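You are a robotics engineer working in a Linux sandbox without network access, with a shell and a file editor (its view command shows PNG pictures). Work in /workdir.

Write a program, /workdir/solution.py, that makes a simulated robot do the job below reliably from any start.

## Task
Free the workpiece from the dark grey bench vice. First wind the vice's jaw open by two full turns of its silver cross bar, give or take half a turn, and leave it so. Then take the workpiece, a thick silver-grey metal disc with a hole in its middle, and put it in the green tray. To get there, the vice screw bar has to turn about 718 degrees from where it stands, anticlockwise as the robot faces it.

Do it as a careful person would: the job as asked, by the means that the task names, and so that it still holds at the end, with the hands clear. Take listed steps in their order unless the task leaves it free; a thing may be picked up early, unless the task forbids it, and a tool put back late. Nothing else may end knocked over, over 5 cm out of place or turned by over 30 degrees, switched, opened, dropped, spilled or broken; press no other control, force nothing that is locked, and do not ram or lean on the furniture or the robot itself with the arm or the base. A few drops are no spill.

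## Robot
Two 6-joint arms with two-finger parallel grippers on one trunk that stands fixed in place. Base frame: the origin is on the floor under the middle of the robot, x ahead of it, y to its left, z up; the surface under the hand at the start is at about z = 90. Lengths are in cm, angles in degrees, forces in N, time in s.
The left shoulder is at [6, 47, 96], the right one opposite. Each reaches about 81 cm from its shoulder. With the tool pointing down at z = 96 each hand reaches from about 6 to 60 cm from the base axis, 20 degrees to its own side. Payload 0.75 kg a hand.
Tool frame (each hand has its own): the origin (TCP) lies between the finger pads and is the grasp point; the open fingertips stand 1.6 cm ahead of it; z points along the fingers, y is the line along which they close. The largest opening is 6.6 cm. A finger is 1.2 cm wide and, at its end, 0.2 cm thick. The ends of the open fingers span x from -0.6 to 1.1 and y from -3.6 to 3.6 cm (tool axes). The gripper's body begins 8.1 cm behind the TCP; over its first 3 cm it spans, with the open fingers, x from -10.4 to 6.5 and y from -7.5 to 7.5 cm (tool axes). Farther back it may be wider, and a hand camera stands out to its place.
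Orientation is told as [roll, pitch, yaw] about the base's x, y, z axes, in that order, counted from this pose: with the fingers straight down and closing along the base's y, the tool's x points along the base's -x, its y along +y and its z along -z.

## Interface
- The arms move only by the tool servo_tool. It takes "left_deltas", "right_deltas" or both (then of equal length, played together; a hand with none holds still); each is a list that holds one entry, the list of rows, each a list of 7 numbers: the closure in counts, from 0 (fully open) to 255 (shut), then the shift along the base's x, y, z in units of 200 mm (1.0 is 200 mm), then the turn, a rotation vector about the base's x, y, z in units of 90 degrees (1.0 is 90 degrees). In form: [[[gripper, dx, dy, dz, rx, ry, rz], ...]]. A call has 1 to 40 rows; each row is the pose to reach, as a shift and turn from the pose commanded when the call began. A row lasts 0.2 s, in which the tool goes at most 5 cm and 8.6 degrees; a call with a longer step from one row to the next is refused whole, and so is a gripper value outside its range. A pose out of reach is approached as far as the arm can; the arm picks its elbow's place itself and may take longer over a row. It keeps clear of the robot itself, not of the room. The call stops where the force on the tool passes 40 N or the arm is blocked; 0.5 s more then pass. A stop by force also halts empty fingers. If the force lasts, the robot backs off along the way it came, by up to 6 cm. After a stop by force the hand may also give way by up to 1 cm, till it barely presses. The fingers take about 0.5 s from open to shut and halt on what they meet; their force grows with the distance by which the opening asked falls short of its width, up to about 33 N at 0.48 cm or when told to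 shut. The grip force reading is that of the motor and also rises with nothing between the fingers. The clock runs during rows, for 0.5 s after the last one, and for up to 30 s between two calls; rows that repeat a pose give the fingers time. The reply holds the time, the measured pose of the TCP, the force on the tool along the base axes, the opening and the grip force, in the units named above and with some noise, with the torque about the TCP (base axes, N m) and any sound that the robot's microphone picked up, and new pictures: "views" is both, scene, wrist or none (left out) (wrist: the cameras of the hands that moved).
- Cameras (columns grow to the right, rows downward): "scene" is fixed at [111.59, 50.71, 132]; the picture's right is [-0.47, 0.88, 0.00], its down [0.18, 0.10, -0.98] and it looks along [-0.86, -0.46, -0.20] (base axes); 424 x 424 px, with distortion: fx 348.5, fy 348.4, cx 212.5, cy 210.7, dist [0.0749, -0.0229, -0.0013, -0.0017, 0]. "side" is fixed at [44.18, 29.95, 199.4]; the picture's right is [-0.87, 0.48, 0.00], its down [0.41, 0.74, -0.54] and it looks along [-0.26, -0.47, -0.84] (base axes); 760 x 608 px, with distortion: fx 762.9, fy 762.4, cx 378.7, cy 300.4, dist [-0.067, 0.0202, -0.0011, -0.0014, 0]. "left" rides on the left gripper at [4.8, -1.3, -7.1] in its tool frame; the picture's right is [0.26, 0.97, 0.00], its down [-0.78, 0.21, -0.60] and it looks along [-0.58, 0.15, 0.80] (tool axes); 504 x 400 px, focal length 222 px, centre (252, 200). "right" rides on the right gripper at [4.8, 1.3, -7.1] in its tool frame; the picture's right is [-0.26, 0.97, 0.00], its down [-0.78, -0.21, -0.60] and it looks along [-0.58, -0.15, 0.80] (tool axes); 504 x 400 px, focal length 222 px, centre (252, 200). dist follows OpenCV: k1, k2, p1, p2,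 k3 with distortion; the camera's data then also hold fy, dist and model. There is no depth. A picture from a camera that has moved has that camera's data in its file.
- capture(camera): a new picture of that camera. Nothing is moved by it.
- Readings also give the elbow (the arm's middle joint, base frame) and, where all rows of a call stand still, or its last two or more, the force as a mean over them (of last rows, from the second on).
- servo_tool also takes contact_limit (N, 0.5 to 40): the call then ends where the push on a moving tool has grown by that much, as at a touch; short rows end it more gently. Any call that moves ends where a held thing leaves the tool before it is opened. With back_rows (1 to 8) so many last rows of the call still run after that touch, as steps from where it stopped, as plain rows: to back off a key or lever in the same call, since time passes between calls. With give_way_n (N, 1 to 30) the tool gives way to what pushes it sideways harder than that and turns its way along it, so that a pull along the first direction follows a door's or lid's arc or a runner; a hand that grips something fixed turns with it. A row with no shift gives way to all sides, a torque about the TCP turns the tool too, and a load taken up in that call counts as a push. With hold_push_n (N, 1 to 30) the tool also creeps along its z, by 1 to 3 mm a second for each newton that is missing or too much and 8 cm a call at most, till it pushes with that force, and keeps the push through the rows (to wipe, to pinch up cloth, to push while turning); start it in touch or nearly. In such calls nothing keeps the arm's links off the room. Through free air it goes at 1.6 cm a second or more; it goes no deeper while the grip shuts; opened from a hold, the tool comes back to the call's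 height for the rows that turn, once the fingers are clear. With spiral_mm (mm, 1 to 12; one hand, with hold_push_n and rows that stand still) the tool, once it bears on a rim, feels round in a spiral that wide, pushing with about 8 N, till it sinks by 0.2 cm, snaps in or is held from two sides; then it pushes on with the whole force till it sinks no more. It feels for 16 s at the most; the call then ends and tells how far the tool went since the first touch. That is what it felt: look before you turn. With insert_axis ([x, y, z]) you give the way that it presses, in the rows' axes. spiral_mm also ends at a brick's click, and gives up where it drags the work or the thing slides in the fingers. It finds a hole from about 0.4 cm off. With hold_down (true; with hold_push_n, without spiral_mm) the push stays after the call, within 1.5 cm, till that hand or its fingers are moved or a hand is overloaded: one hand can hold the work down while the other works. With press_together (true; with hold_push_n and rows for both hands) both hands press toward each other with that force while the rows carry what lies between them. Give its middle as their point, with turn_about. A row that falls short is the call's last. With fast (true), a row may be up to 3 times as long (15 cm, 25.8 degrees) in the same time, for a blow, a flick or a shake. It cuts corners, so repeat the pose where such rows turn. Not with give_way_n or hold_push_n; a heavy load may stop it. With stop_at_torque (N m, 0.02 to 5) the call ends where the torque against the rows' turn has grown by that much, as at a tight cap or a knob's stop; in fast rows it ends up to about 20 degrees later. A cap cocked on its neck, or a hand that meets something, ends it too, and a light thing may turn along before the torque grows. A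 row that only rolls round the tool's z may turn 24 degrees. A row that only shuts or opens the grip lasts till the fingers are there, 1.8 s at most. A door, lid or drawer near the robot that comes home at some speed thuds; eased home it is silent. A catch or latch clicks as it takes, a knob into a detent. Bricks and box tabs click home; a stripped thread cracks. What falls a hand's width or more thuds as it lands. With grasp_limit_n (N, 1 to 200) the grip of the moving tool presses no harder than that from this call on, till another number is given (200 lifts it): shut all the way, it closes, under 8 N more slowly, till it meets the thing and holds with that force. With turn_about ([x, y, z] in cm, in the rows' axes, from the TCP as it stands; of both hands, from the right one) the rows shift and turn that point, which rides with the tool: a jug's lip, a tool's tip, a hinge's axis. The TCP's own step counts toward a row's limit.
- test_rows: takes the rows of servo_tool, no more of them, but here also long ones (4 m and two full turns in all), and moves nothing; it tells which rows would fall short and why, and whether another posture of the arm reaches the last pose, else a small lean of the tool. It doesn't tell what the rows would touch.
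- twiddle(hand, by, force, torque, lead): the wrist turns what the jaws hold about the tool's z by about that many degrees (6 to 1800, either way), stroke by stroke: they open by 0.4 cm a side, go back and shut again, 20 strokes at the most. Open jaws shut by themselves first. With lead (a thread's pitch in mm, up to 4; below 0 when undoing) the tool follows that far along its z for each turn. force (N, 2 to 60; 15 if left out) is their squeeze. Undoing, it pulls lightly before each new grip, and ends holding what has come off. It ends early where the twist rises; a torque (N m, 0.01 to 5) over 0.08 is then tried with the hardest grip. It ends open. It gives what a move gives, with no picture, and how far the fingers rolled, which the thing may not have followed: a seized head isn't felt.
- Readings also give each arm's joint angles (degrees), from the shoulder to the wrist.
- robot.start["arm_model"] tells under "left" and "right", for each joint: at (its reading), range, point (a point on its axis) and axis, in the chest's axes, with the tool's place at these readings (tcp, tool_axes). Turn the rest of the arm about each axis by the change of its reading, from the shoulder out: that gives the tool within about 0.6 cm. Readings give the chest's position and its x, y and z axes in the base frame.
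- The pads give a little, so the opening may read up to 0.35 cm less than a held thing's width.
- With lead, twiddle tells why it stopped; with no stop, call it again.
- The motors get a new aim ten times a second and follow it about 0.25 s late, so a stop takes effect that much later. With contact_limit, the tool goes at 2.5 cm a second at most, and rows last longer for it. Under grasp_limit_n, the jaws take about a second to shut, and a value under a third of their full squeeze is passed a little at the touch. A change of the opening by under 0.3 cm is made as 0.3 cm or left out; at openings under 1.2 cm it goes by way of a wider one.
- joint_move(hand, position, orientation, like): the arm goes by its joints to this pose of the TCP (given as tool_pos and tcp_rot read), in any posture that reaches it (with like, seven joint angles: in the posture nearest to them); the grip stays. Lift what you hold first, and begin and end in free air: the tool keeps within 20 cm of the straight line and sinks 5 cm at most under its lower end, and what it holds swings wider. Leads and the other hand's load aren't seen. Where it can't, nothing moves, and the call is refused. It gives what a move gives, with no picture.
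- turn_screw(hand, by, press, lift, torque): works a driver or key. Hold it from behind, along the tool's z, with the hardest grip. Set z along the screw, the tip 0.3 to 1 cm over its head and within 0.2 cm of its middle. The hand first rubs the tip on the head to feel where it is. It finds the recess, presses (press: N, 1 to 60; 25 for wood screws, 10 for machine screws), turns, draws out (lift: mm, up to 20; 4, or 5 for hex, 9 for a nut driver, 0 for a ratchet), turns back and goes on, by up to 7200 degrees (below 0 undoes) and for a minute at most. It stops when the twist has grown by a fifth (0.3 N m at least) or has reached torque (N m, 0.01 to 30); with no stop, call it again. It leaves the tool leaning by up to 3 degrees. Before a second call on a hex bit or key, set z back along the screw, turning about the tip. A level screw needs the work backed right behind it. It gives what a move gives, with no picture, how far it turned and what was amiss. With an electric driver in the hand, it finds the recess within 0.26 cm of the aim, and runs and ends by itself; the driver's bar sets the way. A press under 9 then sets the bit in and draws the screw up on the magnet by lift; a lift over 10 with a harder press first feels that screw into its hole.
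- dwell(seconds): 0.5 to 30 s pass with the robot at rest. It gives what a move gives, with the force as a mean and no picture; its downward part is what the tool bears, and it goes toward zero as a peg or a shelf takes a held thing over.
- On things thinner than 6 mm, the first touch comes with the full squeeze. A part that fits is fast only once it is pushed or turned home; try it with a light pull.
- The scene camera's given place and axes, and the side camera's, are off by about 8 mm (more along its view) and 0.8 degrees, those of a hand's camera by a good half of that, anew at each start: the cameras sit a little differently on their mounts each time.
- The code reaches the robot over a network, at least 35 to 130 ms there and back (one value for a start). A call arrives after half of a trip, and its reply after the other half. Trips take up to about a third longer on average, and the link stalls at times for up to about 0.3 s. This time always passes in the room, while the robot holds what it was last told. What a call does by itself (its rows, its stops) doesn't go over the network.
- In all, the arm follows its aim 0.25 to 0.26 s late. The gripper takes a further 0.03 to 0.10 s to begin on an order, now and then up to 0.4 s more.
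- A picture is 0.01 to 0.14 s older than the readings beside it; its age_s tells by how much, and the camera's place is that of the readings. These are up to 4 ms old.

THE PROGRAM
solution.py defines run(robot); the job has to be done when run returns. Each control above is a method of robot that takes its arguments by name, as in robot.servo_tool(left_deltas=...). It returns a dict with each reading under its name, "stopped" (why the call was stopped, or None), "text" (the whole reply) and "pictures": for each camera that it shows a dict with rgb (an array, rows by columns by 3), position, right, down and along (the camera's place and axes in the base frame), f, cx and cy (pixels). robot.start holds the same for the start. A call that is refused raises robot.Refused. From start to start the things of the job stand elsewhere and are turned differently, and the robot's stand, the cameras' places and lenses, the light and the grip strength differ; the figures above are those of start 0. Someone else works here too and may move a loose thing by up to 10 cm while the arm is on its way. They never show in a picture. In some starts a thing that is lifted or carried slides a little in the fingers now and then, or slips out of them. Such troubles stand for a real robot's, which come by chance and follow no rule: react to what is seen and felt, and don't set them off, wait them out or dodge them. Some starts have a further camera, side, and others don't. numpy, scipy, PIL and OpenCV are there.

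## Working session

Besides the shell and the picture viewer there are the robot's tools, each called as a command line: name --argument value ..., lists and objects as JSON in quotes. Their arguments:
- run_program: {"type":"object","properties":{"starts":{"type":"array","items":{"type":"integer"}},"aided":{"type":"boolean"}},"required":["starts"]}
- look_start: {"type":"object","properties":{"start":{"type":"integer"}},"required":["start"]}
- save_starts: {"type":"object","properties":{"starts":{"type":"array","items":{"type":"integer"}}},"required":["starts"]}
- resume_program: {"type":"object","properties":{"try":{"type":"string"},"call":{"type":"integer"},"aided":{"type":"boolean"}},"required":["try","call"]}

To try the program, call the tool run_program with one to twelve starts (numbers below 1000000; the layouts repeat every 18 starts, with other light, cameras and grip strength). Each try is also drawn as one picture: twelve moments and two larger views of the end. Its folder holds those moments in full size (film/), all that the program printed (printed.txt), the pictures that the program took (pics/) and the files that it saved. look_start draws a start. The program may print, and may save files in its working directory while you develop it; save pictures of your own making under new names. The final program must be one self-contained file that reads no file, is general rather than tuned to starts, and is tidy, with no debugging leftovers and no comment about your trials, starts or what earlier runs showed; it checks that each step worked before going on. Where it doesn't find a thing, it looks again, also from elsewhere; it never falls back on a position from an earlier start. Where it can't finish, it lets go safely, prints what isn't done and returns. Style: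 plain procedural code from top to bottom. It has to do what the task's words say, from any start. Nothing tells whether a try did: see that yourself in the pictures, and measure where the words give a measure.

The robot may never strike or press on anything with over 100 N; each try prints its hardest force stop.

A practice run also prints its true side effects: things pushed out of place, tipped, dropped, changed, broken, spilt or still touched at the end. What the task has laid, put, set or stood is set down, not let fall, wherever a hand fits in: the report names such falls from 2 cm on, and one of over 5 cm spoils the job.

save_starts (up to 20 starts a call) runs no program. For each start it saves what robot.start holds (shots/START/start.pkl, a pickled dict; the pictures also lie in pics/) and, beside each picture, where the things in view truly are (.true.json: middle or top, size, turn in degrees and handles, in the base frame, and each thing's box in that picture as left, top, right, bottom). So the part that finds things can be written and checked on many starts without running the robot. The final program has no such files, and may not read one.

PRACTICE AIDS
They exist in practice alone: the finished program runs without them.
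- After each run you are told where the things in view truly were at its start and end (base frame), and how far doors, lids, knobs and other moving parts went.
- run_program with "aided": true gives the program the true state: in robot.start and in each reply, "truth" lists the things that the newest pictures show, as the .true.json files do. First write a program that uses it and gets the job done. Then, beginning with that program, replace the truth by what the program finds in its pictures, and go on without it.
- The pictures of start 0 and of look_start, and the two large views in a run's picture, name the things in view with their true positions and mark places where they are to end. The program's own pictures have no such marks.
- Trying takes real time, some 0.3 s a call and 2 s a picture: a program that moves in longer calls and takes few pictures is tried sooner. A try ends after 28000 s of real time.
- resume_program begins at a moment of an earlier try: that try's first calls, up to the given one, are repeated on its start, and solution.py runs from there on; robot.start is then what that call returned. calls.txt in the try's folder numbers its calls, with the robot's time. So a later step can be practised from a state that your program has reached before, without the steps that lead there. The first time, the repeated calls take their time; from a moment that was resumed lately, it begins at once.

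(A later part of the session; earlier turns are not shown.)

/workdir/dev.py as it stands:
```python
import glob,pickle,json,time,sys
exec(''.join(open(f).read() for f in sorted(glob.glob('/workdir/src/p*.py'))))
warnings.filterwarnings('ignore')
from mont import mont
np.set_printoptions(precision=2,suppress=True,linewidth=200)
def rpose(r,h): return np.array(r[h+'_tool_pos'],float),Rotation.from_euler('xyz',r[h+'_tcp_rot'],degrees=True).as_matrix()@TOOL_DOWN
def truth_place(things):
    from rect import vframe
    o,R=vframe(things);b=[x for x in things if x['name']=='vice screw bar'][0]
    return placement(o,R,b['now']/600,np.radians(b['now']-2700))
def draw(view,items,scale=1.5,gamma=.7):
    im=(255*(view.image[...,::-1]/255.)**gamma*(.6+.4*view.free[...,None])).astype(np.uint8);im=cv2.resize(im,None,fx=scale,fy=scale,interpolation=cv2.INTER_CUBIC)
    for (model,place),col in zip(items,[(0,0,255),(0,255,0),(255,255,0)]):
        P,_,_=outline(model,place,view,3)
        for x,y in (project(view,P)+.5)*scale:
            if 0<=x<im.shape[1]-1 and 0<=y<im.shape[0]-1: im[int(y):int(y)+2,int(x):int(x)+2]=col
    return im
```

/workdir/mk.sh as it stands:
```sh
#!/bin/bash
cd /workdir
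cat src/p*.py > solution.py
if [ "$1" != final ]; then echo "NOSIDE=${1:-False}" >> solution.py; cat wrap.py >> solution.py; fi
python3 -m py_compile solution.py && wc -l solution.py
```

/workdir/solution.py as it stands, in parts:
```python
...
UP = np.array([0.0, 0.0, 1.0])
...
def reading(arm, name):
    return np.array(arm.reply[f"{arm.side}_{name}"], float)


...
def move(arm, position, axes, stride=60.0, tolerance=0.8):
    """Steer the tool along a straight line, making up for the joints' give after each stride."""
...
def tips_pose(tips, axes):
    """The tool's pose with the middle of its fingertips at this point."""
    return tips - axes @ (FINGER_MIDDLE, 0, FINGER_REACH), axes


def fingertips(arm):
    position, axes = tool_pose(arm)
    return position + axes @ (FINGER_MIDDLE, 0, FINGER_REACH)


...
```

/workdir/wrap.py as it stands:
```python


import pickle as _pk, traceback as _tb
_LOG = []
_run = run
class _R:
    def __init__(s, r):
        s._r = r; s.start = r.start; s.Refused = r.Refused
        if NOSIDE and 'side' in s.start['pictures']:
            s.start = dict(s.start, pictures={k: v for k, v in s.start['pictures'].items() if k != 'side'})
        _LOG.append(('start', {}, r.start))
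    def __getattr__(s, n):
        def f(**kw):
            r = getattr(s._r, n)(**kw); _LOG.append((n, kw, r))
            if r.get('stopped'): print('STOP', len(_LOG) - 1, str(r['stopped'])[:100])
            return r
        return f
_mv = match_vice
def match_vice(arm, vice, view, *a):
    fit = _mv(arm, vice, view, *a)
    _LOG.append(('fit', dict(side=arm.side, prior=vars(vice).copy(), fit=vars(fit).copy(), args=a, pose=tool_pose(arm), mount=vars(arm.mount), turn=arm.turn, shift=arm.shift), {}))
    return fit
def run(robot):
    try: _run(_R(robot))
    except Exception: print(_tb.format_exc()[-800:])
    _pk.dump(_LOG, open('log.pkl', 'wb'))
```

run_program --starts '[303,309,311,312,313,314,315,316,317,318,319,320]'

```text
start 303: the program ran to its end; ended at 264 s after 213 calls; force stops 0; side effects: none; picture: runs/015_start303/film.png
truly, at the start (base frame, cm): vice screw bar middle [29.7, -11.3, 95.8], turned to 2701.7 degrees (shut 0.0, open 4680.0); seal carrier middle [36.1, -18.5, 99.3], turned -135.0 degrees; green weighing tray middle [49.5, -32.5, 90.8], turned -135.0 degrees; ink pad middle [58.3, -47.7, 90.8], turned -135.0 degrees; vice jaw middle [35.2, -16.9, 97.3], slid to 4.5 (shut 0.0, open 8.0); rubber stamp middle [68.6, -58.7, 93.9], turned -125.0 degrees
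truly, at the end (base frame, cm): vice screw bar middle [28.8, -10.4, 95.8], turned to 3420.6 degrees (shut 0.0, open 4680.0); seal carrier middle [49.8, -33.3, 91.0], turned -135.0 degrees; green weighing tray middle [49.5, -32.5, 90.8], turned -135.0 degrees; vice jaw middle [34.4, -16.0, 97.3], slid to 5.7 (shut 0.0, open 8.0); ink pad middle [58.3, -47.7, 90.8], turned -135.0 degrees
truly, parts that move: vice screw bar turns from 0 (shut) to 4680 (open) degrees: 2701.7 at the start, 2701.7 to 3420.6 on the way, 3420.6 at the end; vice jaw slides from 0 (shut) to 80 (open) mm: 45 at the start, 45 to 57 on the way, 57 at the end
The bar has turned by 719 degrees, the jaw by 1.19 cm.
The disc lies in the tray.

start 309: the program ran to its end; ended at 255 s after 201 calls; force stops 0; side effects: none; picture: runs/015_start309/film.png
truly, at the start (base frame, cm): vice screw bar middle [19.1, -7.7, 95.8], turned to 2701.7 degrees (shut 0.0, open 4680.0); seal carrier middle [25.5, -14.9, 99.3], turned -135.0 degrees; green weighing tray middle [38.9, -29.0, 90.8], turned -135.0 degrees; ink pad middle [47.7, -44.2, 90.8], turned -135.0 degrees; vice jaw middle [24.6, -13.3, 97.3], slid to 4.5 (shut 0.0, open 8.0); rubber stamp middle [58.0, -55.1, 93.9], turned -125.0 degrees; job card middle [61.5, -37.5, 90.0], turned -131.0 degrees
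truly, at the end (base frame, cm): vice screw bar middle [18.2, -6.9, 95.8], turned to 3419.8 degrees (shut 0.0, open 4680.0); seal carrier middle [39.2, -29.7, 91.0], turned -135.0 degrees; green weighing tray middle [39.3, -28.6, 90.8], turned -135.0 degrees; ink pad middle [47.7, -44.2, 90.8], turned -135.0 degrees; rubber stamp middle [58.0, -55.1, 93.9], turned -125.0 degrees; vice jaw middle [23.8, -12.5, 97.3], slid to 5.7 (shut 0.0, open 8.0); job card middle [61.5, -37.5, 90.0], turned -131.0 degrees
truly, parts that move: vice screw bar turns from 0 (shut) to 4680 (open) degrees: 2701.7 at the start, 2701.7 to 3419.8 on the way, 3419.8 at the end; vice jaw slides from 0 (shut) to 80 (open) mm: 45 at the start, 45 to 57 on the way, 57 at the end
The bar has turned by 718 degrees, the jaw by 1.20 cm.
The disc lies in the tray.

start 311: the program ran to its end; ended at 257 s after 199 calls; force stops 0; side effects: none; picture: runs/015_start311/film.png
truly, at the start (base frame, cm): vice screw bar middle [26.1, -7.8, 95.8], turned to 2701.7 degrees (shut 0.0, open 4680.0); seal carrier middle [32.6, -14.9, 99.3], turned -135.0 degrees; green weighing tray middle [46.0, -29.0, 90.8], turned -135.0 degrees; ink pad middle [54.8, -44.2, 90.8], turned -135.0 degrees; vice jaw middle [31.7, -13.3, 97.3], slid to 4.5 (shut 0.0, open 8.0); rubber stamp middle [65.1, -55.2, 93.9], turned -125.0 degrees; job card middle [68.6, -37.5, 90.0], turned -131.0 degrees
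truly, at the end (base frame, cm): vice screw bar middle [25.3, -6.9, 95.8], turned to 3421.2 degrees (shut 0.0, open 4680.0); seal carrier middle [46.6, -29.7, 91.0], turned -134.0 degrees; green weighing tray middle [46.2, -28.9, 90.8], turned -135.0 degrees; ink pad middle [54.8, -44.2, 90.8], turned -135.0 degrees; vice jaw middle [30.9, -12.5, 97.3], slid to 5.7 (shut 0.0, open 8.0); rubber stamp middle [65.1, -55.2, 93.9], turned -125.0 degrees
truly, parts that move: vice screw bar turns from 0 (shut) to 4680 (open) degrees: 2701.7 at the start, 2701.7 to 3421.2 on the way, 3421.2 at the end; vice jaw slides from 0 (shut) to 80 (open) mm: 45 at the start, 45 to 57 on the way, 57 at the end
The bar has turned by 719 degrees, the jaw by 1.20 cm.
The disc lies in the tray.

start 312: the program ran to its end; ended at 256 s after 197 calls; force stops 0; side effects: none; picture: runs/015_start312/film.png
truly, at the start (base frame, cm): vice screw bar middle [19.1, -14.8, 95.8], turned to 2701.7 degrees (shut 0.0, open 4680.0); seal carrier middle [25.5, -22.0, 99.3], turned -135.0 degrees; green weighing tray middle [38.9, -36.1, 90.8], turned -135.0 degrees; vice jaw middle [24.6, -20.4, 97.3], slid to 4.5 (shut 0.0, open 8.0); ink pad middle [47.7, -51.2, 90.8], turned -135.0 degrees; job card middle [61.5, -44.5, 90.0], turned -131.0 degrees
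truly, at the end (base frame, cm): vice screw bar middle [18.2, -14.0, 95.8], turned to 3420.5 degrees (shut 0.0, open 4680.0); seal carrier middle [39.5, -36.6, 91.0], turned -135.0 degrees; green weighing tray middle [38.9, -36.1, 90.8], turned -135.0 degrees; ink pad middle [47.7, -51.2, 90.8], turned -135.0 degrees; vice jaw middle [23.8, -19.6, 97.3], slid to 5.7 (shut 0.0, open 8.0); rubber stamp middle [58.0, -62.2, 93.9], turned -125.0 degrees; job card middle [61.5, -44.5, 90.0], turned -131.0 degrees
truly, parts that move: vice screw bar turns from 0 (shut) to 4680 (open) degrees: 2701.7 at the start, 2701.7 to 3420.5 on the way, 3420.5 at the end; vice jaw slides from 0 (shut) to 80 (open) mm: 45 at the start, 45 to 57 on the way, 57 at the end
The bar has turned by 719 degrees, the jaw by 1.20 cm.
The disc lies in the tray.

start 313: the program ran to its end; ended at 335 s after 255 calls; force stops 0; side effects: none; picture: runs/015_start313/film.png
truly, at the start (base frame, cm): vice screw bar middle [22.6, -11.3, 95.8], turned to 2701.7 degrees (shut 0.0, open 4680.0); seal carrier middle [29.1, -18.5, 99.3], turned -135.0 degrees; green weighing tray middle [42.4, -32.5, 90.8], turned -135.0 degrees; vice jaw middle [28.2, -16.9, 97.3], slid to 4.5 (shut 0.0, open 8.0); ink pad middle [51.2, -47.7, 90.8], turned -135.0 degrees
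truly, at the end (base frame, cm): vice screw bar middle [21.8, -10.4, 95.8], turned to 3420.2 degrees (shut 0.0, open 4680.0); seal carrier middle [42.8, -33.3, 91.0], turned -138.0 degrees; green weighing tray middle [42.4, -32.5, 90.8], turned -135.0 degrees; ink pad middle [51.2, -47.7, 90.8], turned -135.0 degrees; vice jaw middle [27.3, -16.0, 97.3], slid to 5.7 (shut 0.0, open 8.0); rubber stamp middle [61.5, -58.7, 93.9], turned -125.0 degrees; job card middle [65.1, -41.0, 90.0], turned -131.0 degrees
truly, parts that move: vice screw bar turns from 0 (shut) to 4680 (open) degrees: 2701.7 at the start, 2701.7 to 3420.2 on the way, 3420.2 at the end; vice jaw slides from 0 (shut) to 80 (open) mm: 45 at the start, 45 to 57 on the way, 57 at the end
The bar has turned by 719 degrees, the jaw by 1.19 cm.
STOP 214 stopped in row 1 (right hand): the held thing left the tool; the commanded pose is now the measured 
STOP 251 stopped in row 1 (right hand): the held thing left the tool; the commanded pose is now the measured 
The disc lies in the tray.

start 314: the program ran to its end; ended at 257 s after 210 calls; force stops 0; side effects: none; picture: runs/015_start314/film.png
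truly, at the start (base frame, cm): vice screw bar middle [22.6, -11.3, 95.8], turned to 2701.7 degrees (shut 0.0, open 4680.0); seal carrier middle [29.1, -18.5, 99.3], turned -135.0 degrees; green weighing tray middle [42.4, -32.5, 90.8], turned -135.0 degrees; vice jaw middle [28.2, -16.9, 97.3], slid to 4.5 (shut 0.0, open 8.0); ink pad middle [51.3, -47.7, 90.8], turned -135.0 degrees; job card middle [65.1, -41.0, 90.0], turned -131.0 degrees
truly, at the end (base frame, cm): vice screw bar middle [21.8, -10.4, 95.8], turned to 3420.5 degrees (shut 0.0, open 4680.0); seal carrier middle [42.5, -33.1, 91.0], turned -136.0 degrees; green weighing tray middle [42.5, -32.5, 90.8], turned -135.0 degrees; ink pad middle [51.3, -47.7, 90.8], turned -135.0 degrees; vice jaw middle [27.3, -16.0, 97.3], slid to 5.7 (shut 0.0, open 8.0); rubber stamp middle [61.5, -58.7, 93.9], turned -125.0 degrees; job card middle [65.1, -41.0, 90.0], turned -131.0 degrees
truly, parts that move: vice screw bar turns from 0 (shut) to 4680 (open) degrees: 2701.7 at the start, 2701.7 to 3420.5 on the way, 3420.5 at the end; vice jaw slides from 0 (shut) to 80 (open) mm: 45 at the start, 45 to 57 on the way, 57 at the end
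The bar has turned by 719 degrees, the jaw by 1.22 cm.
The disc lies in the tray.

start 315: the program ran to its end; ended at 266 s after 208 calls; force stops 0; side effects: none; picture: runs/015_start315/film.png
truly, at the start (base frame, cm): vice screw bar middle [29.7, -11.3, 95.8], turned to 2701.7 degrees (shut 0.0, open 4680.0); seal carrier middle [36.1, -18.5, 99.3], turned -135.0 degrees; green weighing tray middle [49.5, -32.5, 90.8], turned -135.0 degrees; vice jaw middle [35.2, -16.9, 97.3], slid to 4.5 (shut 0.0, open 8.0); ink pad middle [58.3, -47.7, 90.8], turned -135.0 degrees
truly, at the end (base frame, cm): vice screw bar middle [28.8, -10.4, 95.8], turned to 3421.2 degrees (shut 0.0, open 4680.0); seal carrier middle [49.9, -33.1, 91.0], turned -161.0 degrees; green weighing tray middle [49.5, -32.5, 90.8], turned -135.0 degrees; vice jaw middle [34.4, -16.0, 97.3], slid to 5.7 (shut 0.0, open 8.0); ink pad middle [58.3, -47.7, 90.8], turned -135.0 degrees
truly, parts that move: vice screw bar turns from 0 (shut) to 4680 (open) degrees: 2701.7 at the start, 2701.7 to 3421.2 on the way, 3421.2 at the end; vice jaw slides from 0 (shut) to 80 (open) mm: 45 at the start, 45 to 57 on the way, 57 at the end
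The bar has turned by 719 degrees, the jaw by 1.18 cm.
The disc lies in the tray.

start 316: the program ran to its end; ended at 265 s after 212 calls; force stops 0; side effects: none; picture: runs/015_start316/film.png
truly, at the start (base frame, cm): vice screw bar middle [29.7, -11.3, 95.8], turned to 2701.7 degrees (shut 0.0, open 4680.0); seal carrier middle [36.1, -18.5, 99.3], turned -135.0 degrees; green weighing tray middle [49.5, -32.5, 90.8], turned -135.0 degrees; vice jaw middle [35.2, -16.9, 97.3], slid to 4.5 (shut 0.0, open 8.0); ink pad middle [58.3, -47.7, 90.8], turned -135.0 degrees
truly, at the end (base frame, cm): vice screw bar middle [28.8, -10.4, 95.8], turned to 3420.1 degrees (shut 0.0, open 4680.0); seal carrier middle [49.8, -33.2, 91.0], turned -136.0 degrees; green weighing tray middle [49.5, -32.5, 90.8], turned -135.0 degrees; vice jaw middle [34.4, -16.0, 97.3], slid to 5.7 (shut 0.0, open 8.0); ink pad middle [58.3, -47.7, 90.8], turned -135.0 degrees
truly, parts that move: vice screw bar turns from 0 (shut) to 4680 (open) degrees: 2701.7 at the start, 2701.7 to 3420.1 on the way, 3420.1 at the end; vice jaw slides from 0 (shut) to 80 (open) mm: 45 at the start, 45 to 57 on the way, 57 at the end
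The bar has turned by 719 degrees, the jaw by 1.18 cm.
The disc lies in the tray.

start 317: the program ran to its end; ended at 262 s after 209 calls; force stops 0; side effects: none; picture: runs/015_start317/film.png
truly, at the start (base frame, cm): vice screw bar middle [26.1, -14.8, 95.8], turned to 2701.7 degrees (shut 0.0, open 4680.0); seal carrier middle [32.6, -22.0, 99.3], turned -135.0 degrees; green weighing tray middle [46.0, -36.1, 90.8], turned -135.0 degrees; ink pad middle [54.8, -51.2, 90.8], turned -135.0 degrees; vice jaw middle [31.7, -20.4, 97.3], slid to 4.5 (shut 0.0, open 8.0); rubber stamp middle [65.1, -62.2, 93.9], turned -125.0 degrees; job card middle [68.6, -44.5, 90.0], turned -131.0 degrees
truly, at the end (base frame, cm): vice screw bar middle [25.3, -14.0, 95.8], turned to 3420.8 degrees (shut 0.0, open 4680.0); seal carrier middle [46.3, -36.7, 91.0], turned -136.0 degrees; green weighing tray middle [46.0, -36.1, 90.8], turned -135.0 degrees; vice jaw middle [30.9, -19.6, 97.3], slid to 5.7 (shut 0.0, open 8.0); ink pad middle [54.8, -51.2, 90.8], turned -135.0 degrees; rubber stamp middle [65.1, -62.2, 93.9], turned -125.0 degrees
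truly, parts that move: vice screw bar turns from 0 (shut) to 4680 (open) degrees: 2701.7 at the start, 2701.7 to 3420.8 on the way, 3420.8 at the end; vice jaw slides from 0 (shut) to 80 (open) mm: 45 at the start, 45 to 57 on the way, 57 at the end
The bar has turned by 719 degrees, the jaw by 1.23 cm.
The disc lies in the tray.

start 318: the program ran to its end; ended at 278 s after 204 calls; force stops 0; side effects: none; picture: runs/015_start318/film.png
truly, at the start (base frame, cm): vice screw bar middle [19.1, -14.8, 95.8], turned to 2701.7 degrees (shut 0.0, open 4680.0); seal carrier middle [25.5, -22.0, 99.3], turned -135.0 degrees; green weighing tray middle [38.9, -36.1, 90.8], turned -135.0 degrees; vice jaw middle [24.6, -20.4, 97.3], slid to 4.5 (shut 0.0, open 8.0); ink pad middle [47.7, -51.2, 90.8], turned -135.0 degrees; job card middle [61.5, -44.5, 90.0], turned -131.0 degrees; rubber stamp middle [58.0, -62.2, 93.9], turned -125.0 degrees
truly, at the end (base frame, cm): vice screw bar middle [18.2, -14.0, 95.8], turned to 3420.5 degrees (shut 0.0, open 4680.0); seal carrier middle [39.0, -36.8, 91.0], turned -134.0 degrees; green weighing tray middle [38.9, -36.0, 90.8], turned -135.0 degrees; ink pad middle [47.7, -51.2, 90.8], turned -135.0 degrees; vice jaw middle [23.8, -19.5, 97.3], slid to 5.7 (shut 0.0, open 8.0); rubber stamp middle [58.0, -62.2, 93.9], turned -125.0 degrees; job card middle [61.5, -44.5, 90.0], turned -131.0 degrees
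truly, parts that move: vice screw bar turns from 0 (shut) to 4680 (open) degrees: 2701.7 at the start, 2701.7 to 3420.5 on the way, 3420.5 at the end; vice jaw slides from 0 (shut) to 80 (open) mm: 45 at the start, 45 to 57 on the way, 57 at the end
The bar has turned by 719 degrees, the jaw by 1.19 cm.
The disc lies in the tray.

start 319: the program ran to its end; ended at 263 s after 197 calls; force stops 0; side effects: none; picture: runs/015_start319/film.png
truly, at the start (base frame, cm): vice screw bar middle [19.1, -0.7, 95.8], turned to 2701.7 degrees (shut 0.0, open 4680.0); seal carrier middle [25.5, -7.9, 99.3], turned -135.0 degrees; green weighing tray middle [38.9, -21.9, 90.8], turned -135.0 degrees; vice jaw middle [24.6, -6.3, 97.3], slid to 4.5 (shut 0.0, open 8.0); ink pad middle [47.7, -37.1, 90.8], turned -135.0 degrees; job card middle [61.5, -30.4, 90.0], turned -131.0 degrees
truly, at the end (base frame, cm): vice screw bar middle [18.2, 0.2, 95.8], turned to 3420.3 degrees (shut 0.0, open 4680.0); seal carrier middle [39.2, -22.4, 91.0], turned -136.0 degrees; green weighing tray middle [38.9, -21.9, 90.8], turned -135.0 degrees; ink pad middle [47.7, -37.1, 90.8], turned -135.0 degrees; rubber stamp middle [58.0, -48.1, 93.9], turned -125.0 degrees; kitchen scale tare button middle [35.3, -81.2, 97.9], slid to -0.0 (shut 0.0, open 0.2); job card middle [61.5, -30.4, 90.0], turned -131.0 degrees
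truly, parts that move: vice screw bar turns from 0 (shut) to 4680 (open) degrees: 2701.7 at the start, 2701.7 to 3420.3 on the way, 3420.3 at the end; vice jaw slides from 0 (shut) to 80 (open) mm: 45 at the start, 45 to 57 on the way, 57 at the end; kitchen scale tare button slides from 0 (shut) to 2 (open) mm: -0 at the start, -0 to -0 on the way, -0 at the end
The bar has turned by 719 degrees, the jaw by 1.19 cm.
The disc lies in the tray.

start 320: the program ran to its end; ended at 261 s after 201 calls; force stops 0; side effects: none; picture: runs/015_start320/film.png
truly, at the start (base frame, cm): vice screw bar middle [22.6, -11.3, 95.8], turned to 2701.7 degrees (shut 0.0, open 4680.0); seal carrier middle [29.1, -18.5, 99.3], turned -135.0 degrees; green weighing tray middle [42.4, -32.5, 90.8], turned -135.0 degrees; vice jaw middle [28.2, -16.9, 97.3], slid to 4.5 (shut 0.0, open 8.0); ink pad middle [51.3, -47.7, 90.8], turned -135.0 degrees; job card middle [65.1, -41.0, 90.0], turned -131.0 degrees; rubber stamp middle [61.5, -58.7, 93.9], turned -125.0 degrees
truly, at the end (base frame, cm): vice screw bar middle [21.8, -10.4, 95.8], turned to 3420.5 degrees (shut 0.0, open 4680.0); seal carrier middle [42.8, -33.2, 91.0], turned -134.0 degrees; green weighing tray middle [42.5, -32.5, 90.8], turned -135.0 degrees; ink pad middle [51.3, -47.7, 90.8], turned -135.0 degrees; vice jaw middle [27.3, -16.0, 97.3], slid to 5.7 (shut 0.0, open 8.0); rubber stamp middle [61.5, -58.7, 93.9], turned -125.0 degrees; job card middle [65.1, -41.0, 90.0], turned -131.0 degrees
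truly, parts that move: vice screw bar turns from 0 (shut) to 4680 (open) degrees: 2701.7 at the start, 2701.7 to 3420.5 on the way, 3420.5 at the end; vice jaw slides from 0 (shut) to 80 (open) mm: 45 at the start, 45 to 57 on the way, 57 at the end
The bar has turned by 719 degrees, the jaw by 1.19 cm.
The disc lies in the tray.
```

```bash
cd /workdir && python3 ana.py 313 c 205 300 | cut -c1-150
```

```text
205 fit
206 r 0 cmd [-0.01 -0.01 -0.57] [ 0.  0. -1.] got [-0.01 -0.03 -0.46] z 102.49 F [-0. -2.  6.] T [ 0.4 -0.   0.2] w 6.61 
207 r 0 cmd [ 0.    0.   -0.68] [-0.  0.  0.] got [-0.04 -0.04 -0.68] z 101.81 F [-1. -1.  7.] T [ 0.4 -0.1  0.1] w 6.61 
208 r 0 cmd [ 0.03  0.03 -0.57] [-0. -0.  0.] got [ 0.   -0.01 -0.57] z 101.24 F [-1. -2.  7.] T [ 0.4 -0.   0. ] w 6.61 
209 capture
210 fit
211 r 255 cmd [0. 0. 0.] [0. 0. 0.] got [ 0.01  0.03 -0.1 ] z 101.14 F [-2. -2.  8.] T [ 0.3 -0.1  0.1] w 4.51 
212 r 255 cmd [-0.14  0.    1.34] [ 0. -0.  0.] got [-0.06  0.18  0.68] z 101.82 F [ 1. 12. -7.] T [-0.4  0.1 -0.1] w 4.51 
213 r 255 cmd [-0.23 -0.18  2.01] [-1. -0. -0.] got [-0.11 -0.25  1.72] z 103.54 F [ 1.  7. -8.] T [-0.4 -0.1 -0. ] w 4.51 
214 r 255 cmd [-0.27  0.07  1.63] [-1. -0. -0.] got [-0.45 -0.13  1.24] z 104.78 F [ 0. -3.  2.] T [0.3 0.1 0. ] w 0.0 stopped in row 1 (right hand): 
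215 r 0 cmd [0. 0. 0.] [0. 0. 0.] got [-0.04  0.   -0.01] z 104.77 F [-2.  0. -1.] T [-0.  -0.1  0. ] w 6.58 
216 r 0 cmd [0. 0. 0.] [0. 0. 0.] got [ 0.    0.   -0.01] z 104.76 F [ 1.  1. -0.] T [-0.  -0.1  0. ] w 6.58 
217 r 0 cmd [0.   0.   0.88] [0. 0. 0.] got [0.   0.04 0.67] z 105.43 F [ 1. 10. -8.] T [-0.4  0.1 -0.1] w 6.58 
218 r 0 cmd [-0.   -0.04  1.09] [-0.  0. -0.] got [ 0.   -0.06  1.17] z 106.6 F [ 0. 10. -9.] T [-0.4  0.1 -0.1] w 6.58 
219 r 0 cmd [0. 0. 0.] [0. 0. 0.] got [-0.01 -0.01  0.06] z 106.66 F [ 0.  9. -7.] T [-0.4  0.1 -0.1] w 6.58 
220 r 0 cmd [-18.31   0.08   4.1 ] [-1.  0.  0.] got [-18.02   0.25   4.44] z 111.1 F [  8.  13. -12.] T [-0.3  0.1 -0.1] w 6.58 
221 capture
222 fit
223 r 0 cmd [-0.41 -0.47 -0.32] [-1.  3.  2.] got [-0.73 -0.39 -0.21] z 110.89 F [1. 4. 1.] T [ 0.3 -0.3  0.1] w 6.58 
224 capture
225 fit
226 r 0 cmd [ 3.36 -0.14 -0.16] [ -1. -21.   1.] got [ 3.32 -0.49 -0.06] z 110.83 F [-0. -4.  6.] T [-0.2  0.2 -0.2] w 6.58 
227 capture
228 fit
229 r 0 cmd [17.52  0.01  0.24] [ 1. 19. -2.] got [17.39 -0.16 -1.24] z 109.59 F [-1. -2. -5.] T [ 0.4 -0.   0.2] w 6.58 
230 capture
231 fit
232 r 0 cmd [-1.4   1.13 -3.12] [-0. -1.  0.] got [-1.18  0.93 -2.63] z 106.96 F [  0. -17.   6.] T [0.4 0.1 0. ] w 6.58 
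233 r 0 cmd [-0.22  0.2  -0.49] [ 1. -0.  0.] got [-0.12  0.29 -0.38] z 106.58 F [  1. -15.   6.] T [ 0.1  0.  -0.1] w 6.58 
234 capture
235 fit
236 r 0 cmd [-0.04 -0.07 -0.93] [ 0. -0. -1.] got [-0.21  0.07 -0.76] z 105.82 F [  1. -14.   6.] T [0.4 0.1 0. ] w 6.58 
237 r 0 cmd [ 0.13 -0.2  -1.1 ] [ 0.  0. -0.] got [ 0.01 -0.06 -0.92] z 104.9 F [ -0. -10.   5.] T [0.4 0.1 0.1] w 6.58 
238 r 0 cmd [ 0.08 -0.21 -1.11] [0. 0. 0.] got [ 0.13 -0.19 -0.54] z 104.36 F [-1. -3.  6.] T [ 0.4 -0.1  0.1] w 6.58 
239 r 0 cmd [-0.1  -0.09 -1.49] [ 1. -0.  0.] got [-0.01 -0.04 -1.4 ] z 102.96 F [-1. -3.  7.] T [0.4 0.  0.1] w 6.58 
240 capture
241 fit
242 r 0 cmd [-0.03 -0.02 -0.58] [-0.  0. -1.] got [-0.01 -0.03 -0.63] z 102.33 F [-1. -2.  6.] T [ 0.4 -0.1  0.1] w 6.58 
243 r 0 cmd [-0.05 -0.01 -0.54] [-0. -0. -0.] got [ 0.03 -0.03 -0.62] z 101.71 F [ 0. -2.  7.] T [0.4 0.1 0.1] w 6.58 
244 r 0 cmd [-0.11  0.   -0.5 ] [-0.  0.  0.] got [-0.23  0.03 -0.42] z 101.29 F [-0. -2.  7.] T [0.4 0.1 0.1] w 6.58 
245 r 0 cmd [ 0.11 -0.03 -0.08] [-0.  0.  0.] got [ 0.01 -0.01 -0.09] z 101.2 F [-1. -4.  6.] T [ 0.4 -0.1  0.1] w 6.58 
246 capture
247 fit
248 r 255 cmd [0. 0. 0.] [0. 0. 0.] got [-0.    0.03 -0.08] z 101.12 F [-2.  2.  4.] T [ 0.1 -0.1  0.1] w 4.51 
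249 r 255 cmd [-0.1   0.    1.35] [-0. -0. -0.] got [0.06 0.06 0.61] z 101.73 F [ 0.  9. -8.] T [-0.4  0.1 -0. ] w 4.51 
250 r 255 cmd [-0.25 -0.05  2.09] [-1. -0. -0.] got [-0.09 -0.15  1.8 ] z 103.53 F [ 1.  6. -8.] T [-0.4 -0.1 -0.1] w 3.56 
251 r 255 cmd [-0.25  0.1   1.64] [-1.  0. -0.] got [-0.04 -0.02  0.09] z 103.62 F [ 1. -5.  3.] T [0.3 0.1 0. ] w 0.0 stopped in row 1 (right hand): 
252 r 0 cmd [0. 0. 0.] [0. 0. 0.] got [ 0.01  0.   -0.02] z 103.6 F [ 0. -4.  4.] T [0.3 0.1 0. ] w 6.58 
253 r 0 cmd [0. 0. 0.] [0. 0. 0.] got [ 0.    0.01 -0.01] z 103.59 F [ 0. -5.  3.] T [0.3 0.1 0. ] w 6.58 
254 r 0 cmd [0.   0.   1.47] [0. 0. 0.] got [0.02 0.02 1.09] z 104.68 F [ 1.  8. -8.] T [-0.4  0.  -0. ] w 6.58 
255 r 0 cmd [-0.02 -0.02  1.84] [-0.  0. -0.] got [-0.11 -0.06  1.69] z 106.37 F [-1.  7. -9.] T [-0.4 -0.1 -0.1] w 6.58 
256 r 0 cmd [0. 0. 0.] [0. 0. 0.] got [-0.01 -0.01  0.1 ] z 106.47 F [ 1.  5. -6.] T [-0.2  0.  -0. ] w 6.58 
257 r 0 cmd [-18.59   0.02   4.3 ] [-1. -0.  0.] got [-18.32  -0.08   4.92] z 111.39 F [  8.  15. -11.] T [-0.3  0.2 -0.2] w 6.58 
258 capture
259 fit
260 capture
261 fit
262 r 0 cmd [ 2.34 -0.2  -0.81] [ -2. -20.   3.] got [ 2.08 -0.27 -0.51] z 110.88 F [-0. -1.  4.] T [-0.2  0.3 -0.3] w 6.58 
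263 capture
264 fit
265 r 0 cmd [18.03 -0.36  0.13] [ 2. 21. -2.] got [17.94 -0.42 -1.32] z 109.56 F [-0. -4. -3.] T [0.4 0.  0.2] w 6.58 
266 capture
267 fit
268 r 0 cmd [-1.44  1.19 -3.05] [-0. -0. -0.] got [-1.27  1.07 -2.58] z 106.98 F [  0. -16.   6.] T [0.4 0.1 0.1] w 6.58 
269 r 0 cmd [-0.17  0.11 -0.47] [ 0. -0. -0.] got [-0.12  0.16 -0.52] z 106.46 F [  0. -16.   6.] T [0.5 0.1 0. ] w 6.58 
270 capture
271 fit
272 r 0 cmd [-0.02 -0.04 -0.9 ] [ 0. -0. -1.] got [-0.06  0.01 -0.76] z 105.7 F [  0. -14.   7.] T [0.4 0.2 0.1] w 6.58 
273 r 0 cmd [ 0.02 -0.09 -1.05] [0. 0. 0.] got [ 0.   -0.03 -0.97] z 104.73 F [ -1. -12.   6.] T [0.4 0.1 0.1] w 6.58 
274 r 0 cmd [-0.01 -0.1  -0.98] [0. 0. 0.] got [ 0.04 -0.01 -0.36] z 104.37 F [ 1. -6.  7.] T [0.4 0.1 0.1] w 6.58 
275 r 0 cmd [-0.07 -0.14 -1.52] [ 1.  0. -0.] got [-0.04 -0.13 -1.09] z 103.28 F [ 1. -3.  7.] T [ 0.4 -0.1  0.1] w 6.58 
276 r 0 cmd [-0.02 -0.01 -0.43] [ 0.  0. -0.] got [-0.    0.11 -0.56] z 102.72 F [ 1. -2.  6.] T [0.4 0.  0.1] w 6.58 
277 capture
278 fit
279 r 0 cmd [-0.01 -0.09 -0.77] [ 0.  0. -1.] got [-0.06 -0.06 -0.74] z 101.98 F [-0. -2.  7.] T [ 0.4 -0.   0.1] w 6.58 
280 r 0 cmd [ 0.05 -0.12 -0.8 ] [-0.  0. -0.] got [ 0.   -0.11 -0.76] z 101.22 F [-1. -2.  6.] T [ 0.4 -0.1  0.1] w 6.58 
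281 capture
282 fit
283 r 255 cmd [0. 0. 0.] [0. 0. 0.] got [ 0.01 -0.06 -0.08] z 101.14 F [-1.  4.  3.] T [-0.2 -0.1 -0. ] w 4.51 
284 r 255 cmd [-0.09 -0.    1.35] [ 0. -0.  0.] got [0.01 0.25 0.64] z 101.78 F [ 0. 11. -8.] T [-0.4 -0.1 -0.1] w 4.51 
285 r 255 cmd [-0.19 -0.26  2.06] [-1. -0. -0.] got [-0.13 -0.3   1.73] z 103.51 F [ 1.  8. -8.] T [-0.4 -0.  -0.1] w 4.51 
286 r 255 cmd [-0.14  0.05  1.68] [-1. -0. -0.] got [-0.29 -0.22  1.42] z 104.93 F [ 1.  4. -8.] T [-0.4  0.1 -0.1] w 4.51 
287 r 255 cmd [0.06 0.26 1.61] [-0.  0.  0.] got [-0.04  0.16  1.33] z 106.26 F [ 1. -0. -9.] T [-0.3 -0.  -0. ] w 4.51 
288 r 255 cmd [-5.11  0.29  0.07] [-1.  0. -0.] got [-4.94  0.28  0.24] z 106.5 F [-1. -7. -3.] T [-0.2  0.1 -0.1] w 4.51 
289 r 255 cmd [-5.27  0.29 -0.1 ] [-0. -0.  0.] got [-5.18  0.6   0.69] z 107.19 F [ 4. 14. -9.] T [-0.3  0.2 -0.1] w 4.51 
290 r 255 cmd [-5.2  -0.02 -0.72] [ 2. -0.  0.] got [-5.18 -0.04 -0.54] z 106.65 F [ 7. 14. -8.] T [-0.4  0.1 -0.1] w 4.51 
291 r 255 cmd [-5.13  0.31 -0.11] [ 0.  0. -0.] got [-5.02  0.27 -0.09] z 106.56 F [  9.  14. -10.] T [-0.4  0.1 -0.1] w 4.51 
292 capture
293 fit
294 r 255 cmd [-0.23 -0.22 -2.38] [-2.  1.  1.] got [-0.49 -0.35 -2.18] z 104.38 F [-4. -6.  6.] T [ 0.2 -0.3  0.1] w 4.51 
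295 r 255 cmd [ 0.02 -0.09 -2.57] [-0.  0. -0.] got [-0.06 -0.04 -2.57] z 101.81 F [-3. -5.  6.] T [ 0.3 -0.3  0. ] w 4.51 
296 r 255 cmd [-0.15 -0.27 -2.38] [ 0. -0.  0.] got [-0.14 -0.18 -2.18] z 99.63 F [-2. -2.  6.] T [ 0.3 -0.3  0. ] w 4.51 
297 capture
298 r 255 cmd [ 0.01 -0.21 -2.6 ] [ 0. -0.  0.] got [ 0.03 -0.27 -2.61] z 97.02 F [-2. -2.  6.] T [ 0.4 -0.2  0.1] w 4.51 
299 r 255 cmd [-0.02 -0.16 -2.59] [ 0.  0. -0.] got [-0.01 -0.11 -2.6 ] z 94.42 F [-1. -2.  7.] T [ 0.4 -0.2  0.1] w 4.51 
```

View /workdir/runs/015_start313/film.png

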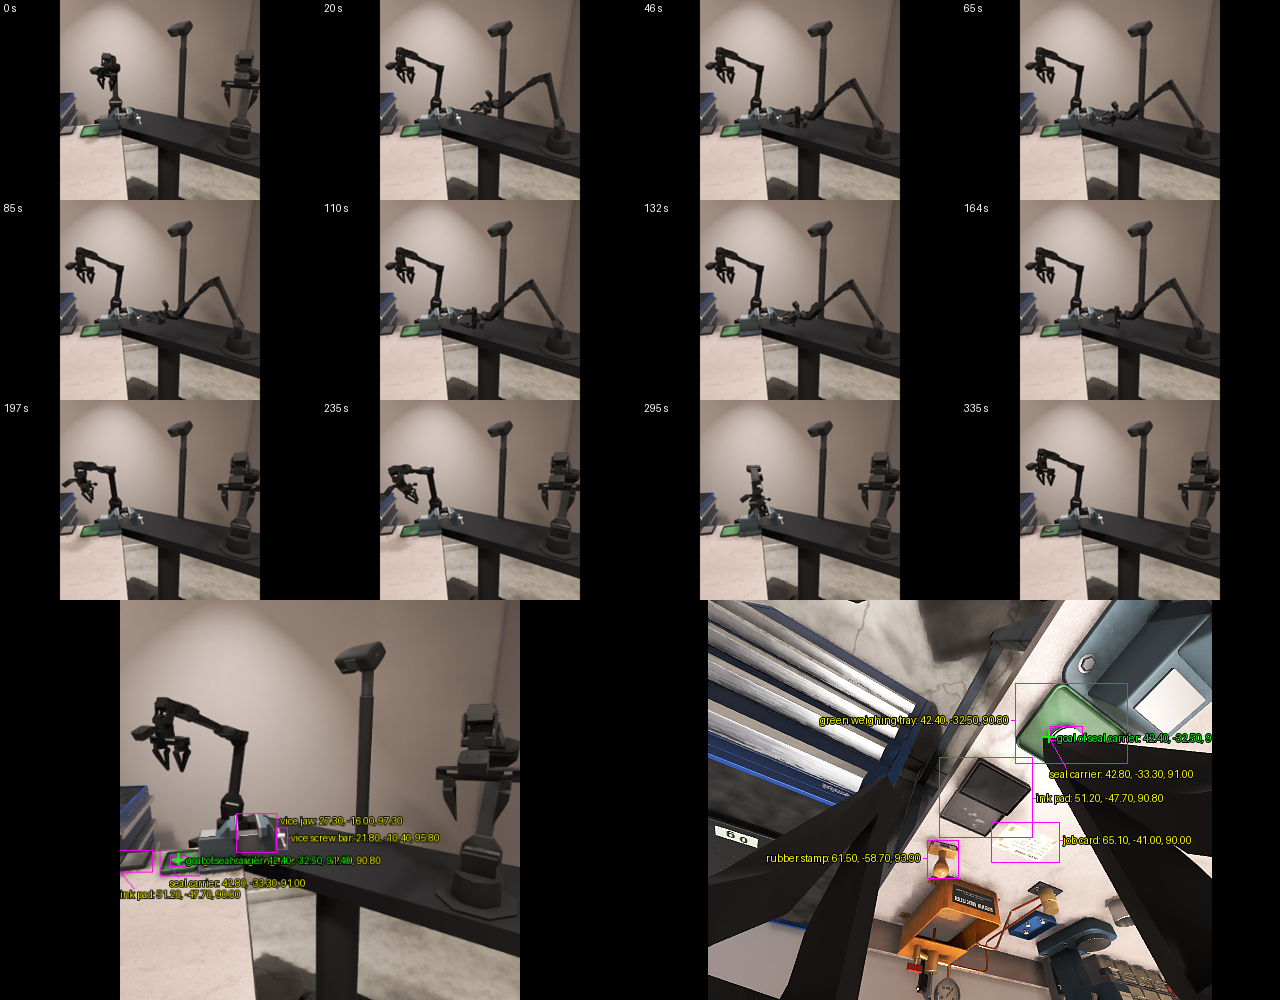

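```bash
cd /workdir && ./mk.sh True && cat >> solution.py <<'E'

# injected faults: tray first seen 8 cm off; first grasp too deep
_ft, _pu, _n = find_tray, pick_up, [0, 0]
def find_tray(view, vice):
    t = _ft(view, vice); _n[0] += 1
    if _n[0] == 1 and t: t.o = t.o + vice.R @ (-4, -7, 0)
    print('tray', t and (vice.R.T @ (t.o - vice.o)).round(1), t and round(t.share, 2))
    return t
_cd = close_on_disc
def close_on_disc(arm, axes):
    _n[1] += 1
    if _n[1] == 1: move(arm, *tips_pose(fingertips(arm) - 0.9 * UP, axes), tolerance=0.12)
    _cd(arm, axes); print('closed', reading(arm, 'grip_width'), len(_LOG))
E
```

```text
1067 solution.py
```

run_program --starts '[301,303]' --aided true

```text
start 301: the program ran to its end; ended at 264 s after 215 calls; force stops 0; side effects: none; picture: runs/016_start301/film.png
truly, at the start (base frame, cm): vice screw bar middle [19.1, -0.7, 95.8], turned to 2701.7 degrees (shut 0.0, open 4680.0); seal carrier middle [25.5, -7.9, 99.3], turned -135.0 degrees; green weighing tray middle [38.9, -21.9, 90.8], turned -135.0 degrees; vice jaw middle [24.6, -6.3, 97.3], slid to 4.5 (shut 0.0, open 8.0); ink pad middle [47.7, -37.1, 90.8], turned -135.0 degrees; job card middle [61.5, -30.4, 90.0], turned -131.0 degrees
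truly, at the end (base frame, cm): vice screw bar middle [18.2, 0.2, 95.8], turned to 3420.2 degrees (shut 0.0, open 4680.0); seal carrier middle [39.5, -22.3, 91.0], turned -134.0 degrees; green weighing tray middle [39.2, -21.6, 90.8], turned -135.0 degrees; ink pad middle [47.7, -37.1, 90.8], turned -135.0 degrees; rubber stamp middle [58.0, -48.1, 93.9], turned -125.0 degrees; kitchen scale tare button middle [35.3, -81.2, 97.9], slid to -0.0 (shut 0.0, open 0.2); job card middle [61.5, -30.4, 90.0], turned -131.0 degrees; kitchen scale middle [45.3, -83.4, 96.9], turned -135.0 degrees
truly, parts that move: vice screw bar turns from 0 (shut) to 4680 (open) degrees: 2701.7 at the start, 2701.7 to 3420.2 on the way, 3420.2 at the end; vice jaw slides from 0 (shut) to 80 (open) mm: 45 at the start, 45 to 57 on the way, 57 at the end; kitchen scale tare button slides from 0 (shut) to 2 (open) mm: -0 at the start, -0 to -0 on the way, -0 at the end
The bar has turned by 719 degrees, the jaw by 1.20 cm.
tray [-20.8  -5.9   0. ] 0.92
closed 4.51 223
tray [-17.1   0.8   0. ] 0.61
tray [-16.9   1.    0. ] 0.23
tray [-17.    0.9   0. ] 0.47
tray [-17.    0.9   0. ] 0.48
tray [-16.9   1.    0. ] 0.47
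tray [-16.8   0.3   0. ] 0.66
The disc lies in the tray.

start 303: the program ran to its end; ended at 322 s after 269 calls; force stops 0; side effects: none; picture: runs/016_start303/film.png
truly, at the start (base frame, cm): vice screw bar middle [29.7, -11.3, 95.8], turned to 2701.7 degrees (shut 0.0, open 4680.0); seal carrier middle [36.1, -18.5, 99.3], turned -135.0 degrees; green weighing tray middle [49.5, -32.5, 90.8], turned -135.0 degrees; ink pad middle [58.3, -47.7, 90.8], turned -135.0 degrees; vice jaw middle [35.2, -16.9, 97.3], slid to 4.5 (shut 0.0, open 8.0); rubber stamp middle [68.6, -58.7, 93.9], turned -125.0 degrees
truly, at the end (base frame, cm): vice screw bar middle [28.8, -10.4, 95.8], turned to 3420.9 degrees (shut 0.0, open 4680.0); seal carrier middle [50.3, -32.5, 91.0], turned -97.0 degrees; green weighing tray middle [49.8, -32.4, 90.8], turned -135.0 degrees; vice jaw middle [34.4, -16.0, 97.3], slid to 5.7 (shut 0.0, open 8.0); ink pad middle [58.3, -47.7, 90.8], turned -135.0 degrees
truly, parts that move: vice screw bar turns from 0 (shut) to 4680 (open) degrees: 2701.7 at the start, 2701.7 to 3420.9 on the way, 3420.9 at the end; vice jaw slides from 0 (shut) to 80 (open) mm: 45 at the start, 45 to 57 on the way, 57 at the end
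The bar has turned by 720 degrees, the jaw by 1.18 cm.
tray [-20.7  -6.    0. ] 0.93
closed 4.52 234
STOP 238 stopped in row 9 (right hand): the held thing left the tool; the commanded pose is now the measured 
tray [-16.9   0.9   0. ] 0.93
closed 4.49 270
STOP 271 stopped in row 3 (right hand): the held thing left the tool; the commanded pose is now the measured 
tray [-16.8   1.1   0. ] 0.94
closed 4.49 299
tray [-16.9   1.2   0. ] 0.65
tray [-17.    1.4   0. ] 0.5
tray [-17.    0.7   0. ] 0.29
tray [-17.3   0.8   0. ] 0.7
The disc lies in the tray.
```

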